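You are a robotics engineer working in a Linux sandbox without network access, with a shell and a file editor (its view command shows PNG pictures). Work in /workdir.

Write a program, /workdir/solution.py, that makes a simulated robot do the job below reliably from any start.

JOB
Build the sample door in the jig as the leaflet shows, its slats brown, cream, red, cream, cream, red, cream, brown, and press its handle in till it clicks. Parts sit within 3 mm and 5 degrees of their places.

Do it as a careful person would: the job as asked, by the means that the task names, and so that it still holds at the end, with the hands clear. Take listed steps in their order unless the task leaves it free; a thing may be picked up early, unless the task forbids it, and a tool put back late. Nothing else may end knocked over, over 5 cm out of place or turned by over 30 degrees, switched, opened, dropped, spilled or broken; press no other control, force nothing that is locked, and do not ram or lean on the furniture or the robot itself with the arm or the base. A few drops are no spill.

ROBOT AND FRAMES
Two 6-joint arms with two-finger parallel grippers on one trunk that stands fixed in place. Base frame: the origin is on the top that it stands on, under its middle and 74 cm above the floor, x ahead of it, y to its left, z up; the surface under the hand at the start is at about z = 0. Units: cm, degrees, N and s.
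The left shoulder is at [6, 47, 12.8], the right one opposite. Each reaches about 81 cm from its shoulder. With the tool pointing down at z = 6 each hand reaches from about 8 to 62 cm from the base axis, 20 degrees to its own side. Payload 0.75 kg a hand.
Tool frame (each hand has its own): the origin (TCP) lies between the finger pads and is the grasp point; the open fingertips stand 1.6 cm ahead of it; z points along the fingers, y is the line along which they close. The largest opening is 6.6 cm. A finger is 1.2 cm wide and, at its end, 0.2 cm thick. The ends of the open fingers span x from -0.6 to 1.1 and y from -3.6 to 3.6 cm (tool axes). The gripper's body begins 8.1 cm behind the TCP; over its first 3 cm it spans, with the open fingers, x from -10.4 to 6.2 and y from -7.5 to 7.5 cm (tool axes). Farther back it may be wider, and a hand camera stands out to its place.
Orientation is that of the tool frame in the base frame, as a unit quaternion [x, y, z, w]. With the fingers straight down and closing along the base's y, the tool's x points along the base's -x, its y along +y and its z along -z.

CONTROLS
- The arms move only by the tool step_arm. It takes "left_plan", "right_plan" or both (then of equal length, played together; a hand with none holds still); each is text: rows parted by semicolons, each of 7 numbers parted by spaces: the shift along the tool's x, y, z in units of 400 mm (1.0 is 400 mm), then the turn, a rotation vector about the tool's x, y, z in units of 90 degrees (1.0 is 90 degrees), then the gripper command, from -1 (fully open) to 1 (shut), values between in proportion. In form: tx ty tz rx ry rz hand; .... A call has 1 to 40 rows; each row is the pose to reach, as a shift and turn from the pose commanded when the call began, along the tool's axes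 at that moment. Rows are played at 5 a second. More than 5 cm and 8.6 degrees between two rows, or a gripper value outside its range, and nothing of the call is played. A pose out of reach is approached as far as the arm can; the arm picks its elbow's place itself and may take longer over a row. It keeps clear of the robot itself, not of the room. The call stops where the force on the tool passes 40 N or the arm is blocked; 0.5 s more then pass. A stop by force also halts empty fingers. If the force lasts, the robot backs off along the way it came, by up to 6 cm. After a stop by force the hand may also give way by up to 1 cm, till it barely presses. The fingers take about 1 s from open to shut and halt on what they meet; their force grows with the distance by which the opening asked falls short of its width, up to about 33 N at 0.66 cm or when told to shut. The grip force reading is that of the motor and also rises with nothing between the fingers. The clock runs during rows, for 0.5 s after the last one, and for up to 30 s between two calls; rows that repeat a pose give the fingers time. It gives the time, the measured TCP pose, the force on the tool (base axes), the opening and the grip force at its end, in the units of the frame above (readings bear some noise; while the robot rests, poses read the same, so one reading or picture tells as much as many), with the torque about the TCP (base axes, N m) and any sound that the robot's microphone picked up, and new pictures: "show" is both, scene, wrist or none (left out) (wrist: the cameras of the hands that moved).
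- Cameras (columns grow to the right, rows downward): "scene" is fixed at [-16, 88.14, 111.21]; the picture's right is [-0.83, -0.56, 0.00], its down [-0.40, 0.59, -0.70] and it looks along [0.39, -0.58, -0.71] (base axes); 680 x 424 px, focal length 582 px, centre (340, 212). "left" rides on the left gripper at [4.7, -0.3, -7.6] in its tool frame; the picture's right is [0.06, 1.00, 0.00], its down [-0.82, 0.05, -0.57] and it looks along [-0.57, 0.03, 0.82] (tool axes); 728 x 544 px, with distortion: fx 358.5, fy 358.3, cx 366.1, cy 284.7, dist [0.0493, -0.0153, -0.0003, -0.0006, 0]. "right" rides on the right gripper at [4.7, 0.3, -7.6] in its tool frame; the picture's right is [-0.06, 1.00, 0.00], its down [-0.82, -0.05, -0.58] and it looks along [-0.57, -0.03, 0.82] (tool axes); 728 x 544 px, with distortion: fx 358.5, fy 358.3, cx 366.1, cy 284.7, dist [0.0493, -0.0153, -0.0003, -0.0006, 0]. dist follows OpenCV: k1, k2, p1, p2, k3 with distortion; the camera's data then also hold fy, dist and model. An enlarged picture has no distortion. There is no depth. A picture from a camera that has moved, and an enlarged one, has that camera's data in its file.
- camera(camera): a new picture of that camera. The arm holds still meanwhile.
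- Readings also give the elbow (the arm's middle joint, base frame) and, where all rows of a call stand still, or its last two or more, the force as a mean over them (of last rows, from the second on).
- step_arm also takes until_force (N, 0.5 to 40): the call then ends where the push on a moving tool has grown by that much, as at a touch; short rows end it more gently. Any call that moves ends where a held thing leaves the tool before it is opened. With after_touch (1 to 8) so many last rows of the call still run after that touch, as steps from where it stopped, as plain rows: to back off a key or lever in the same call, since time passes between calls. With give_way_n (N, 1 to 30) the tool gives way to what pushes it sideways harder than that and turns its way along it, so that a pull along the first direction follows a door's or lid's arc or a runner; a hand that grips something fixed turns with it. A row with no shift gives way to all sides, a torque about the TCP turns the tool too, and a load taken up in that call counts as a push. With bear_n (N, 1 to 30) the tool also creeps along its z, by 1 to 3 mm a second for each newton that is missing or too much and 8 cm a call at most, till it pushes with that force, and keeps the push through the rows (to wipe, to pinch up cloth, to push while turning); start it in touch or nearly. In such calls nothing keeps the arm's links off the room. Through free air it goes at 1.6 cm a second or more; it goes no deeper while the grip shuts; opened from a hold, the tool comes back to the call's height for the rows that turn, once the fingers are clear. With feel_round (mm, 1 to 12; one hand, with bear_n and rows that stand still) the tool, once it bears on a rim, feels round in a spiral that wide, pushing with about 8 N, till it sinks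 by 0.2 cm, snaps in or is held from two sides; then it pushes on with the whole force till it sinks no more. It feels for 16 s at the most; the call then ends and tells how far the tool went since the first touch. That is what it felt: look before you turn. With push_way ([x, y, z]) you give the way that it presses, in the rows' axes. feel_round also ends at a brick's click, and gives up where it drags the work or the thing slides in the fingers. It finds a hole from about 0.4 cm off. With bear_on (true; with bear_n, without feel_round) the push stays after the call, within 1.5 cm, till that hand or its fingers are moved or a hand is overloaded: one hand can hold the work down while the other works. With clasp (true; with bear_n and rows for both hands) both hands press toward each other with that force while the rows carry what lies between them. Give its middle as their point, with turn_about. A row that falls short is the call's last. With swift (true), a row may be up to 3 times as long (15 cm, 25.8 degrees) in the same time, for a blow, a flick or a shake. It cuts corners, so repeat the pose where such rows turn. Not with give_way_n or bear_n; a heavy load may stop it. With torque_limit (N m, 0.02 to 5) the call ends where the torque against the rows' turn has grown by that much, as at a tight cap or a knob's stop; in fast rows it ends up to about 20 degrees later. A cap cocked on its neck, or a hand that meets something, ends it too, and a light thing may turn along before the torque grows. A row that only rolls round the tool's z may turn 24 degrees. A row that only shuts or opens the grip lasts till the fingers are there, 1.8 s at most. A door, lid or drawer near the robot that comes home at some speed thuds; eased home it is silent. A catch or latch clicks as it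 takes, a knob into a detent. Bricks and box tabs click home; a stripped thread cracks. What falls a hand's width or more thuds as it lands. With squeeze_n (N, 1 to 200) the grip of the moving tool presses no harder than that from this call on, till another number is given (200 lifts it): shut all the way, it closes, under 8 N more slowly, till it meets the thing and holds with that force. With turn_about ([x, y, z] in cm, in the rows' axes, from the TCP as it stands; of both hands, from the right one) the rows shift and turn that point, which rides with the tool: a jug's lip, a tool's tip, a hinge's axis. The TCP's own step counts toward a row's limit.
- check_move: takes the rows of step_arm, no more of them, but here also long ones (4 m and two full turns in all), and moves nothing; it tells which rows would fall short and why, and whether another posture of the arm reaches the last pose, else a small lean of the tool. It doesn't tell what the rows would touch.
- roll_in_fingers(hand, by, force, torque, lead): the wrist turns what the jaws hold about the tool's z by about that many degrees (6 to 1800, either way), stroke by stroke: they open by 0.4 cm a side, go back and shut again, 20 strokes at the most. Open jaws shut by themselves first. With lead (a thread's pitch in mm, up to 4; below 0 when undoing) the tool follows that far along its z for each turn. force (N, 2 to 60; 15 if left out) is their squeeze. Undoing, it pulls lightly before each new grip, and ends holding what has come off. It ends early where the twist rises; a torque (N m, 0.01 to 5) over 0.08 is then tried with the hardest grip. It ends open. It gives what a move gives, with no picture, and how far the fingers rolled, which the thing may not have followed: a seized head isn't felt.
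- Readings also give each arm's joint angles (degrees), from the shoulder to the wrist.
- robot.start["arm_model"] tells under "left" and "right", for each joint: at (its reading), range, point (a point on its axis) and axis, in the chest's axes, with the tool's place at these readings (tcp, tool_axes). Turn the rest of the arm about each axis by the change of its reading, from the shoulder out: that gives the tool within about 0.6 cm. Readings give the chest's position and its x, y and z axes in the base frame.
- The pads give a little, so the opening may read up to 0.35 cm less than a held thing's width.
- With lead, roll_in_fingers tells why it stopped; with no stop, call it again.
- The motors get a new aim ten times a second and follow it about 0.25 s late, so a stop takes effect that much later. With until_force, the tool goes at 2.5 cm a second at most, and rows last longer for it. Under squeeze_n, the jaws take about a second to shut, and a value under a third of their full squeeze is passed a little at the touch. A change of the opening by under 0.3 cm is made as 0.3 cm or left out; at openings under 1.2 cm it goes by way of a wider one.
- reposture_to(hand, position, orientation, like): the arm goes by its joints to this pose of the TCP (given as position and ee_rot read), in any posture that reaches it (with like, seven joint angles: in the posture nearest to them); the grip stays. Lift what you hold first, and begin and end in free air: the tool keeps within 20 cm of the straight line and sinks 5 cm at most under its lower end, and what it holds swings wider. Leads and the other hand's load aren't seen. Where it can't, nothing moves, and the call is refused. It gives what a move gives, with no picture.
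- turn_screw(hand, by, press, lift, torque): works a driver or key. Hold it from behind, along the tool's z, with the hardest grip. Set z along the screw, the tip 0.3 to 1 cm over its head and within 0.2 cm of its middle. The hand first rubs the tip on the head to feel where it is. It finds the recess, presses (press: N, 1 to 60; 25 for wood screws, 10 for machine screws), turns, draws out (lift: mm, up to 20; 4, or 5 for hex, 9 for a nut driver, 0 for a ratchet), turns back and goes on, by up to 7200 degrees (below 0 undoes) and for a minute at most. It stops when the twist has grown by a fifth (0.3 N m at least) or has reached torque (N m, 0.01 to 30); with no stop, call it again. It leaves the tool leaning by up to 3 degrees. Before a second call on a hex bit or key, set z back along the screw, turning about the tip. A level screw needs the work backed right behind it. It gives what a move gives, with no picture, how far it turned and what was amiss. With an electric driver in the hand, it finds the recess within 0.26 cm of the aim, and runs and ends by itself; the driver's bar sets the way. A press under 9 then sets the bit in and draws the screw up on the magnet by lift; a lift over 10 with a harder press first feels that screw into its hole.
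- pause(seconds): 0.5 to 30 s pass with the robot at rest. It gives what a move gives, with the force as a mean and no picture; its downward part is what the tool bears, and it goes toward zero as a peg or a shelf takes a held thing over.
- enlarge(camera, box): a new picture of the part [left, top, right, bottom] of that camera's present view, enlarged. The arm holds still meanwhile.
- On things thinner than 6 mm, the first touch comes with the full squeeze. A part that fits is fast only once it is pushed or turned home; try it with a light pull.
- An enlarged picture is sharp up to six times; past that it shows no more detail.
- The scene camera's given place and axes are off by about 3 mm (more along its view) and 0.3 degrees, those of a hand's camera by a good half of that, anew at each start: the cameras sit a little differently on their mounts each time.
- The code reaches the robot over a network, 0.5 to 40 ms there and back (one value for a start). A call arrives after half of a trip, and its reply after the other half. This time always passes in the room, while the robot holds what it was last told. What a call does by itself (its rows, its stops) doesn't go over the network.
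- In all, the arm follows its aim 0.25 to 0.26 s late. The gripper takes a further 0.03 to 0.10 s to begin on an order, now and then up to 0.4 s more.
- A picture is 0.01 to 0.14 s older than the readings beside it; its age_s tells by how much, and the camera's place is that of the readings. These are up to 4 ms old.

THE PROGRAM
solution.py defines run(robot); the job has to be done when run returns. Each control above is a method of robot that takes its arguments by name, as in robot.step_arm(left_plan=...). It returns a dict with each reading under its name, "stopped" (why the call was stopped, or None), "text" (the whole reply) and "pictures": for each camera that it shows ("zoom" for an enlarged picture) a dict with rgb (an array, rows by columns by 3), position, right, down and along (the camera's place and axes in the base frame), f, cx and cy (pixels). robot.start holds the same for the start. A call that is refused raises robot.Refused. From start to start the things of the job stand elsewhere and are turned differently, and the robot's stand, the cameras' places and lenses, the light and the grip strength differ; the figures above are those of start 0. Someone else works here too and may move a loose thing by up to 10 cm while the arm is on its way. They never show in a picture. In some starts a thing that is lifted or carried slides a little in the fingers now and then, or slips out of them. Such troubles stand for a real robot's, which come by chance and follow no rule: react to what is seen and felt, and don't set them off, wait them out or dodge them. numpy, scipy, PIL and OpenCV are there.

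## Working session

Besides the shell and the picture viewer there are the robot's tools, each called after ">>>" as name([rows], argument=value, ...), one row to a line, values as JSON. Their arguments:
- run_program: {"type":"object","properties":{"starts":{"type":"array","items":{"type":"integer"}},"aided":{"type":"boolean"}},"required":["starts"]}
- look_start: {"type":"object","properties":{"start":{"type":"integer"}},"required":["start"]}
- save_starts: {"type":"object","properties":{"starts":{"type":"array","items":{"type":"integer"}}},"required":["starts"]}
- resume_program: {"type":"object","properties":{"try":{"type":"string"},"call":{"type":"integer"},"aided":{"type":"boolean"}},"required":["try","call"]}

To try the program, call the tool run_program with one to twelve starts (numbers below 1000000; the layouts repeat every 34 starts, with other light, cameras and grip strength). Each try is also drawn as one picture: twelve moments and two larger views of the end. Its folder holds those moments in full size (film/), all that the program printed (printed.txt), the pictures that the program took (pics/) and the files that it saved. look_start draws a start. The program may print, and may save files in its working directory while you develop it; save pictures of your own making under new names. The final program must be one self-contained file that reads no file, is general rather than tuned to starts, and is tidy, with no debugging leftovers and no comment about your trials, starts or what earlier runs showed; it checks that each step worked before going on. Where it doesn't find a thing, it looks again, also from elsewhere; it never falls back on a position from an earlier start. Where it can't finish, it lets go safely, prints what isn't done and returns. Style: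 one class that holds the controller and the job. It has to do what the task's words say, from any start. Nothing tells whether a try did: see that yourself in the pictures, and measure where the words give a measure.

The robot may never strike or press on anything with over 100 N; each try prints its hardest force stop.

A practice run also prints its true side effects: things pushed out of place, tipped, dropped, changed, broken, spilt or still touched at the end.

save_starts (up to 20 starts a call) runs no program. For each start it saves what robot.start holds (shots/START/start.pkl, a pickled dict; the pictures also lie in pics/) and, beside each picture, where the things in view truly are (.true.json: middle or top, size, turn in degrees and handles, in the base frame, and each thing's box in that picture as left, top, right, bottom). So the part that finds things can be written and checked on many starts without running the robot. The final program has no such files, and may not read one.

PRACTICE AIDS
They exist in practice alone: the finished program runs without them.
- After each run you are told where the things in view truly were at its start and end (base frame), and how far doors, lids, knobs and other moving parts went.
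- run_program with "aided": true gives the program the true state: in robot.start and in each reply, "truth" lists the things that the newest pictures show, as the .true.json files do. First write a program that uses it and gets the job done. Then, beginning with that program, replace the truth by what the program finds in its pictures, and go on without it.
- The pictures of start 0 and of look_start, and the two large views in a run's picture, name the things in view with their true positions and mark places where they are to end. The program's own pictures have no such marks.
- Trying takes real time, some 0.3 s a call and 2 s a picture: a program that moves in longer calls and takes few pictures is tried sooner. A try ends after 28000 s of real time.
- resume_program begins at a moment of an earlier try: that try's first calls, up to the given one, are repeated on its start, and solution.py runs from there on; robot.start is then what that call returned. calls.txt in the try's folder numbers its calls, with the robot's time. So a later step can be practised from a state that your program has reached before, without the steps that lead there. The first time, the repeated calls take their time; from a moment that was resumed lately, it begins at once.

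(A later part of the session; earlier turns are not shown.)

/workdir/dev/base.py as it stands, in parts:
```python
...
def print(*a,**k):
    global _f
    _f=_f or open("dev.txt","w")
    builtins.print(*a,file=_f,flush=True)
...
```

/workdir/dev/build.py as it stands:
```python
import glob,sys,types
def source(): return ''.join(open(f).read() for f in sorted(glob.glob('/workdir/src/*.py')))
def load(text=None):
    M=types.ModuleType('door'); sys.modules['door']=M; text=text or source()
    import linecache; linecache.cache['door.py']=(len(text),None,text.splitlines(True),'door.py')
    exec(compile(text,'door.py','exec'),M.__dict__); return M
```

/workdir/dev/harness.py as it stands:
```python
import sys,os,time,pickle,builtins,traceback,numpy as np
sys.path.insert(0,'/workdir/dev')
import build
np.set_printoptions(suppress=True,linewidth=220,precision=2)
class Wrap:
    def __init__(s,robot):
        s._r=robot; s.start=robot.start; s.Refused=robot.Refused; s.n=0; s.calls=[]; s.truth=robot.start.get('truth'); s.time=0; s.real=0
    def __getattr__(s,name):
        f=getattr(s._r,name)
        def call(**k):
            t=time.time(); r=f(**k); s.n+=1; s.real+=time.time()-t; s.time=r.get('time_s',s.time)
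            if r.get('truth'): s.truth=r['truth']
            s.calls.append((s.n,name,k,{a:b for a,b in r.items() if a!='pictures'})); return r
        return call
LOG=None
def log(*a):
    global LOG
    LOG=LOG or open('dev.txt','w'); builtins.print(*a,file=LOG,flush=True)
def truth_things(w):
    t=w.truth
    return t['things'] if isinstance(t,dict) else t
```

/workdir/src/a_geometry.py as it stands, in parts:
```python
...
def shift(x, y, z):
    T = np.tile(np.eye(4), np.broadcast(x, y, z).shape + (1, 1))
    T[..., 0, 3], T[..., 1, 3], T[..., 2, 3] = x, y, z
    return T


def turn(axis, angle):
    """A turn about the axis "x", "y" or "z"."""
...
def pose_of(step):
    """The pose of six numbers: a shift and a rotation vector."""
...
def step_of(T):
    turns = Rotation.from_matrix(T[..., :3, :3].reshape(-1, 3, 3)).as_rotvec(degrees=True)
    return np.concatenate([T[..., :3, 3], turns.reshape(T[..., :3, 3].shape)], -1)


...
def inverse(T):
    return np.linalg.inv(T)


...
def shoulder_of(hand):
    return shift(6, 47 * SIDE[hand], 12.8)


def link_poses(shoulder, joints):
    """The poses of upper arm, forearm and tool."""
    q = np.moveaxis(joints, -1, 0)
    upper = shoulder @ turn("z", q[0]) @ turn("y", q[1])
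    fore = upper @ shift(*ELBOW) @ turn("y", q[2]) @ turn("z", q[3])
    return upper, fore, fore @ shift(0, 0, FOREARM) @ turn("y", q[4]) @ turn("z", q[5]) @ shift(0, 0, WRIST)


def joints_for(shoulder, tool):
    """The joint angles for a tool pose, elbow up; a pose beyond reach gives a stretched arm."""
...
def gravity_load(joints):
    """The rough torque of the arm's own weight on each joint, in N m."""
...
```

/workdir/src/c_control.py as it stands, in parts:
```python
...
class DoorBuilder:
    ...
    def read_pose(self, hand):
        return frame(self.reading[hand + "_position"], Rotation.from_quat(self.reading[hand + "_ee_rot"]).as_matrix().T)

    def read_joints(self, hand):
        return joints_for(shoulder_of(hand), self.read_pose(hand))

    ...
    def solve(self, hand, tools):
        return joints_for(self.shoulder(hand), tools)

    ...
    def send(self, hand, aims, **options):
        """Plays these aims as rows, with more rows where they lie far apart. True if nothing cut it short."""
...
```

```bash
cd /workdir; cat > dev/an4.py <<'EOF'
import build,pickle,numpy as np
from scipy.optimize import least_squares
M=build.load(); globals().update({k:v for k,v in M.__dict__.items() if k[0]!='_'})
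np.set_printoptions(suppress=True,linewidth=200,precision=2)
def tau(q,F,Mo):
    T=link_poses(np.eye(4),q)[2]; N=link_poses(np.eye(4),q+1e-3*np.eye(6))[2]
    v=(N[:,:3,3]-T[:3,3])/np.radians(1e-3)/100; w=Rotation.from_matrix(N[:,:3,:3]@T[:3,:3].T).as_rotvec()/np.radians(1e-3)
    return v@F+w@Mo
for st in(3,22,23):
    out,moves,calls=pickle.load(open(f'../runs/011_start{st}/log.pkl','rb'))
    for h in HANDS:
        m=[x for x in moves if x['h']==h]; cmd=np.array([x['cmd'] for x in m]); rd=np.array([x['read'] for x in m]); d=cmd-np.array([x['q0'] for x in m]); g=gravity_load(rd)
        t=np.array([tau(x['read'],np.array(x['F']),np.array(x['M'])) for x in m])
        C=link_poses(shoulder_of(h),cmd)[2]
        def res(x): return ((joints_for(shoulder_of(h),shift(30,0,25)@pose_of(x[:6])@shift(-30,0,-25)@C)-rd)-x[6:12]*t-x[12:18]*g).ravel()
        x=least_squares(lambda x:np.r_[res(x),.01*x],np.zeros(18)).x
        print(st,h[0],'E',x[:6],'deg/Nm',x[6:12],'grav',x[12:],'res',res(x).reshape(-1,6).std(0))
        print('     tau*dir mean',(t*np.sign(d)).mean(0),'std',(t*np.sign(d)).std(0),'max',abs(t).max(0))
EOF
cd dev; python3 an4.py
```

```text
3 l E [ 0.07 -0.18 -0.55  0.5   0.13 -0.02] deg/Nm [ 0.01 -0.57 -0.5   0.37  0.19 -3.19] grav [ 0.    0.09 -0.04  0.26 -0.24 -3.66] res [0.18 0.64 0.27 0.2  0.26 0.24]
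     tau*dir mean [-0.13 -0.12 -0.79  0.01  0.42 -0.  ] std [0.52 0.53 0.35 0.14 0.51 0.02] max [1.25 1.19 1.42 0.28 1.25 0.05]
3 r E [ 0.    0.03  0.05 -0.28 -0.8   0.07] deg/Nm [-0.07 -0.64 -0.61  0.16  0.32 -3.46] grav [-0.   -0.07 -0.11 -0.47 -0.05 -2.27] res [0.1  0.54 0.21 0.22 0.22 0.31]
     tau*dir mean [-0.13 -0.07 -0.7  -0.01  0.34 -0.  ] std [0.37 0.27 0.29 0.18 0.37 0.03] max [0.72 0.95 1.27 0.37 0.94 0.07]
22 l E [ 0.05 -0.04  0.2  -0.1  -0.17  0.09] deg/Nm [ 0.03 -0.87 -0.35  0.57  0.07  2.54] grav [-0.   -0.02 -0.04 -0.23 -0.39 -2.47] res [0.14 0.61 0.33 0.3  0.26 0.31]
     tau*dir mean [-0.01 -0.15 -0.57  0.01  0.28  0.  ] std [0.47 0.5  0.43 0.13 0.5  0.02] max [1.12 1.38 1.23 0.28 1.21 0.06]
22 r E [ 0.08  0.02  0.47  0.58 -0.34  0.09] deg/Nm [ 0.05 -1.   -0.56 -0.52  0.41 -2.57] grav [-0.   -0.02 -0.12 -0.25 -0.07 -2.45] res [0.15 0.59 0.23 0.25 0.17 0.33]
     tau*dir mean [-0.02 -0.09 -0.68 -0.03  0.47 -0.01] std [0.47 0.27 0.24 0.13 0.29 0.02] max [1.23 0.61 1.25 0.27 1.04 0.06]
23 l E [ 0.03 -0.02  0.17 -0.06 -0.27 -0.07] deg/Nm [-0.02 -0.37 -0.59  0.15  0.24  0.02] grav [ 0.   -0.04 -0.06 -0.25  0.28 -5.51] res [0.18 0.59 0.26 0.24 0.27 0.26]
     tau*dir mean [-0.   -0.09 -0.7   0.03  0.22 -0.  ] std [0.34 0.4  0.36 0.19 0.44 0.02] max [0.74 1.06 1.35 0.34 0.92 0.05]
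23 r E [-0.02 -0.12  0.86  1.   -0.57 -0.01] deg/Nm [ 0.03 -1.06 -0.38 -0.1   0.06 -1.24] grav [-0.   -0.07 -0.07 -0.95 -0.46 -0.61] res [0.15 0.6  0.28 0.29 0.24 0.27]
     tau*dir mean [ 0.09 -0.16 -0.68 -0.01  0.32 -0.  ] std [0.56 0.49 0.3  0.11 0.53 0.03] max [1.01 1.01 1.38 0.26 1.29 0.06]
```

```bash
cd /workdir; cat > solution.py <<'EOF'
import sys; sys.path.insert(0,'/workdir/dev')
from harness import *
M=build.load(); globals().update({k:v for k,v in M.__dict__.items() if k[0]!='_'})
def run(robot):
    w=Wrap(robot); d=DoorBuilder(w); rng=np.random.default_rng(0); out=[]
    d.fixtures=[(np.eye(4),box((50,100),(-3,60),(0,30))),(np.eye(4),box(100,100,(0,7)))]
    for h in HANDS:
        T=shift(0,0,1)@d.read_pose(h); t=w.time
        d.reading=w.reposture_to(hand=h,position=T[:3,3].tolist(),orientation=Rotation.from_matrix(T[:3,:3]).as_quat().tolist()); d.arms[h].aim=T
        log(h,w.time-t,d.reading['text'][:300].split('\n')[0],step_of(inverse(T)@d.read_pose(h)))
    for h,T0 in(('right',shift(36,-10,24)@turn('z',25)@turn('y',90)@turn('z',-90)),('left',shift(35,25,14)@turn('y',180)@turn('z',70))):
        d.go(h,d.solve(h,T0)); c=joints_for(shoulder_of(h),d.arms[h].aim)
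        # slow triangle waves on all joints, one reading a step
        for sp in(.1,):
            for sgn,n in((1,20),(-1,36),(1,30)):
                for k in range(n):
                    c=c+sgn*sp*np.array([.7,1.2,1,.8,.8,.8]); d.send(h,[link_poses(shoulder_of(h),c)[2]],show='none'); out.append((h,'tri',c,d.read_joints(h),sgn))
        for k in range(30):
            dq=rng.choice([-1,1],6)*rng.uniform(2.2,3.5,6); dq=np.where(abs(c+dq-d.solve(h,T0))>4,-dq,dq); n=[3,6,12][k%3]
            d.send(h,link_poses(shoulder_of(h),c+np.outer(np.arange(1,n+1)/n,dq))[2]); c=c+dq; r1=d.read_joints(h)
            d.send(h,[d.arms[h].aim]); out.append((h,n,c,r1,np.sign(dq),d.read_joints(h)))
        d.go(h,PARKED[h])
    log(w.time,w.real); pickle.dump(out,open('log.pkl','wb'))
EOF
cat > dev/an5.py <<'EOF'
import pickle,numpy as np,sys,cv2
np.set_printoptions(suppress=True,linewidth=200,precision=2)
ims=[]
for f in sys.argv[1:]:
    out=pickle.load(open(f+'/log.pkl','rb'))
    for h in('right','left'):
        t=[o for o in out if o[0]==h and o[1]=='tri']; im=np.full((200,1500,3),255,np.uint8)
        for j in range(6):
            P=np.array([(j*250+5+k*2.8,100-55*(o[2]-o[3])[j]) for k,o in enumerate(t)]).astype(int); cv2.polylines(im,[P],0,(200,0,0))
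            for y in(-1,-.5,0,.5,1): cv2.line(im,(j*250,int(100-55*y)),(j*250+245,int(100-55*y)),(200,200,200) if y else (0,0,0))
        ims.append(im)
        for n in(3,6,12):
            t=[o for o in out if o[0]==h and o[1]==n]; e=np.array([o[2]-o[3] for o in t]); s=np.array([o[4] for o in t])
            up=(e*(s>0)).sum(0)/(s>0).sum(0); dn=(e*(s<0)).sum(0)/(s<0).sum(0)
            print(h[0],n,'F',(up-dn)/2,'mid',(up+dn)/2,'std',(e-np.where(s>0,up,dn)).std(0),'creep',np.mean([(o[5]-o[3])*o[4] for o in t],0))
cv2.imwrite('/workdir/pics/m1.png',np.vstack(ims))
EOF
```

```text
(no output)
```

>>> run_program(starts=[3,40])

```text
start 3: the program ran to its end; ended at 303 s after 298 calls; force stops 0; side effects: none; picture: runs/012_start3/film.png
truly, at the start (base frame, cm): grooved oak stile middle [47.3, -41.6, 1.0], turned -87.0 degrees; grooved oak stile middle [43.5, -51.4, 1.0], turned -79.0 degrees; plain oak rail middle [24.8, -9.4, 1.5], turned -95.0 degrees; walnut slat middle [42.7, 21.9, 0.8], turned -85.0 degrees; maple slat middle [24.2, 26.0, 0.8], turned -90.0 degrees; cherry slat middle [54.6, -16.4, 0.8], turned -124.0 degrees; maple slat middle [33.6, 24.9, 0.8], turned -96.0 degrees; plain oak rail middle [22.8, -37.9, 1.5], turned 18.0 degrees; maple slat middle [49.1, 16.1, 0.8], turned -81.0 degrees; cherry slat middle [12.3, 8.7, 0.8], turned -106.0 degrees; maple slat middle [19.4, 16.3, 0.8], turned -97.0 degrees; walnut slat middle [32.8, 8.5, 0.8], turned -5.0 degrees; slotted oak rail middle [11.0, -14.7, 1.5], turned -73.0 degrees; brass carrying handle middle [12.6, -27.3, 0.7], turned -7.0 degrees; leaflet middle [62.6, 25.5, 13.3], turned -90.0 degrees
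truly, at the end (base frame, cm): grooved oak stile middle [47.3, -41.6, 1.0], turned -87.0 degrees; grooved oak stile middle [43.5, -51.4, 1.0], turned -79.0 degrees; plain oak rail middle [24.8, -9.4, 1.5], turned -95.0 degrees; walnut slat middle [42.7, 21.9, 0.8], turned -85.0 degrees; maple slat middle [24.2, 26.0, 0.8], turned -90.0 degrees; cherry slat middle [54.6, -16.4, 0.8], turned -124.0 degrees; maple slat middle [33.6, 24.9, 0.8], turned -96.0 degrees; plain oak rail middle [22.8, -37.9, 1.5], turned 18.0 degrees; maple slat middle [49.1, 16.1, 0.8], turned -81.0 degrees; cherry slat middle [12.3, 8.7, 0.8], turned -106.0 degrees; maple slat middle [19.4, 16.3, 0.8], turned -97.0 degrees; walnut slat middle [32.8, 8.5, 0.8], turned -5.0 degrees; slotted oak rail middle [11.0, -14.7, 1.5], turned -73.0 degrees; brass carrying handle middle [12.6, -27.3, 0.7], turned -7.0 degrees; leaflet middle [62.6, 25.5, 13.3], turned -90.0 degrees

start 40: the program ran to its end; ended at 301 s after 298 calls; force stops 0; side effects: none; picture: runs/012_start40/film.png
truly, at the start (base frame, cm): grooved oak stile middle [31.3, -36.1, 1.0], turned -96.0 degrees; grooved oak stile middle [39.3, -46.4, 1.0], turned -96.0 degrees; plain oak rail middle [16.3, 0.4, 1.5], turned 14.0 degrees; walnut slat middle [51.9, 5.9, 0.8], turned -14.0 degrees; maple slat middle [4.7, 17.2, 0.8], turned 52.0 degrees; cherry slat middle [38.5, 28.3, 0.8], turned -85.0 degrees; maple slat middle [28.3, 26.1, 0.8], turned -89.0 degrees; plain oak rail middle [6.5, -29.3, 1.5], turned -18.0 degrees; maple slat middle [52.4, -8.7, 0.8], turned 154.0 degrees; cherry slat middle [17.9, 13.7, 0.8], turned 78.0 degrees; maple slat middle [22.6, 36.1, 0.8], turned 89.0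 degrees; walnut slat middle [33.6, 29.1, 0.8], turned -91.0 degrees; slotted oak rail middle [7.9, -16.3, 1.5], turned 117.0 degrees; brass carrying handle middle [53.1, -20.4, 0.7], turned 58.0 degrees; leaflet middle [54.2, 32.5, 13.3], turned -89.0 degrees
truly, at the end (base frame, cm): grooved oak stile middle [31.3, -36.1, 1.0], turned -96.0 degrees; grooved oak stile middle [39.3, -46.4, 1.0], turned -96.0 degrees; plain oak rail middle [16.3, 0.4, 1.5], turned 14.0 degrees; walnut slat middle [51.9, 5.9, 0.8], turned -14.0 degrees; maple slat middle [4.7, 17.2, 0.8], turned 52.0 degrees; cherry slat middle [38.5, 28.3, 0.8], turned -85.0 degrees; maple slat middle [28.3, 26.1, 0.8], turned -89.0 degrees; plain oak rail middle [6.5, -29.3, 1.5], turned -18.0 degrees; maple slat middle [52.4, -8.7, 0.8], turned 154.0 degrees; cherry slat middle [17.9, 13.7, 0.8], turned 78.0 degrees; maple slat middle [22.6, 36.1, 0.8], turned 89.0 degrees; walnut slat middle [33.6, 29.1, 0.8], turned -91.0 degrees; slotted oak rail middle [7.9, -16.3, 1.5], turned 117.0 degrees; brass carrying handle middle [53.1, -20.4, 0.7], turned 58.0 degrees; leaflet middle [54.2, 32.5, 13.3], turned -89.0 degrees
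```

```bash
cd /workdir; cat runs/012_start3/dev.txt; python3 dev/an5.py runs/012_start3 runs/012_start40
```

```text
left 0.8 time_s: 0.8 [ 0.06  0.04  0.6  -0.8   0.46  0.  ]
right 0.8 time_s: 1.6 [ 0.12  0.03  0.56 -0.    0.92 -0.  ]
302.8 169.77362322807312
r 3 F [0.07 0.53 0.46 0.27 0.26 0.12] mid [ 0.08 -0.87 -0.4  -0.05  0.11  0.  ] std [0.07 0.1  0.07 0.17 0.18 0.19] creep [0.01 0.04 0.04 0.12 0.06 0.01]
r 6 F [0.08 0.58 0.46 0.32 0.26 0.25] mid [-0.04 -0.83 -0.35 -0.15  0.23  0.16] std [0.07 0.09 0.12 0.26 0.08 0.22] creep [-0.    0.01  0.07  0.01  0.04  0.04]
r 12 F [0.13 0.58 0.42 0.28 0.2  0.14] mid [-0.04 -0.9  -0.26 -0.28  0.19  0.26] std [0.09 0.14 0.09 0.2  0.19 0.16] creep [0.03 0.04 0.03 0.08 0.04 0.02]
l 3 F [0.14 0.68 0.39 0.21 0.16 0.15] mid [-0.02 -0.78 -0.42 -0.08  0.04  0.04] std [0.09 0.09 0.12 0.1  0.1  0.12] creep [0.04 0.04 0.04 0.1  0.03 0.03]
l 6 F [0.16 0.56 0.47 0.21 0.14 0.11] mid [-0.08 -0.78 -0.46  0.    0.04 -0.09] std [0.1  0.17 0.18 0.12 0.17 0.2 ] creep [ 0.03  0.02  0.05  0.06  0.02 -0.02]
l 12 F [0.19 0.63 0.32 0.12 0.06 0.11] mid [-0.03 -0.8  -0.46 -0.02 -0.06  0.06] std [0.06 0.11 0.1  0.08 0.13 0.09] creep [ 0.02  0.03  0.01 -0.    0.02  0.01]
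r 3 F [0.16 0.62 0.49 0.21 0.21 0.25] mid [-0.   -0.89 -0.31 -0.16  0.15  0.08] std [0.11 0.1  0.13 0.29 0.17 0.26] creep [0.   0.01 0.04 0.11 0.06 0.02]
r 6 F [0.18 0.62 0.38 0.06 0.21 0.15] mid [ 0.02 -0.84 -0.3  -0.21  0.25  0.21] std [0.08 0.14 0.08 0.13 0.13 0.14] creep [0.03 0.04 0.05 0.01 0.03 0.06]
r 12 F [0.11 0.58 0.52 0.3  0.18 0.28] mid [-0.03 -0.88 -0.3  -0.19  0.21  0.3 ] std [0.08 0.09 0.14 0.29 0.12 0.27] creep [-0.    0.01  0.05  0.09  0.04  0.06]
l 3 F [0.14 0.66 0.48 0.16 0.27 0.2 ] mid [-0.02 -0.79 -0.46  0.03  0.02  0.04] std [0.06 0.15 0.17 0.11 0.16 0.12] creep [0.01 0.05 0.07 0.06 0.06 0.02]
l 6 F [0.17 0.61 0.5  0.14 0.36 0.09] mid [-0.09 -0.8  -0.41  0.01 -0.06 -0.09] std [0.1  0.07 0.13 0.16 0.08 0.18] creep [ 0.04  0.02  0.03  0.01  0.01 -0.  ]
l 12 F [0.14 0.65 0.36 0.15 0.12 0.17] mid [-0.07 -0.84 -0.42  0.04 -0.05 -0.06] std [0.09 0.11 0.1  0.08 0.14 0.13] creep [0.02 0.03 0.05 0.01 0.04 0.04]
```

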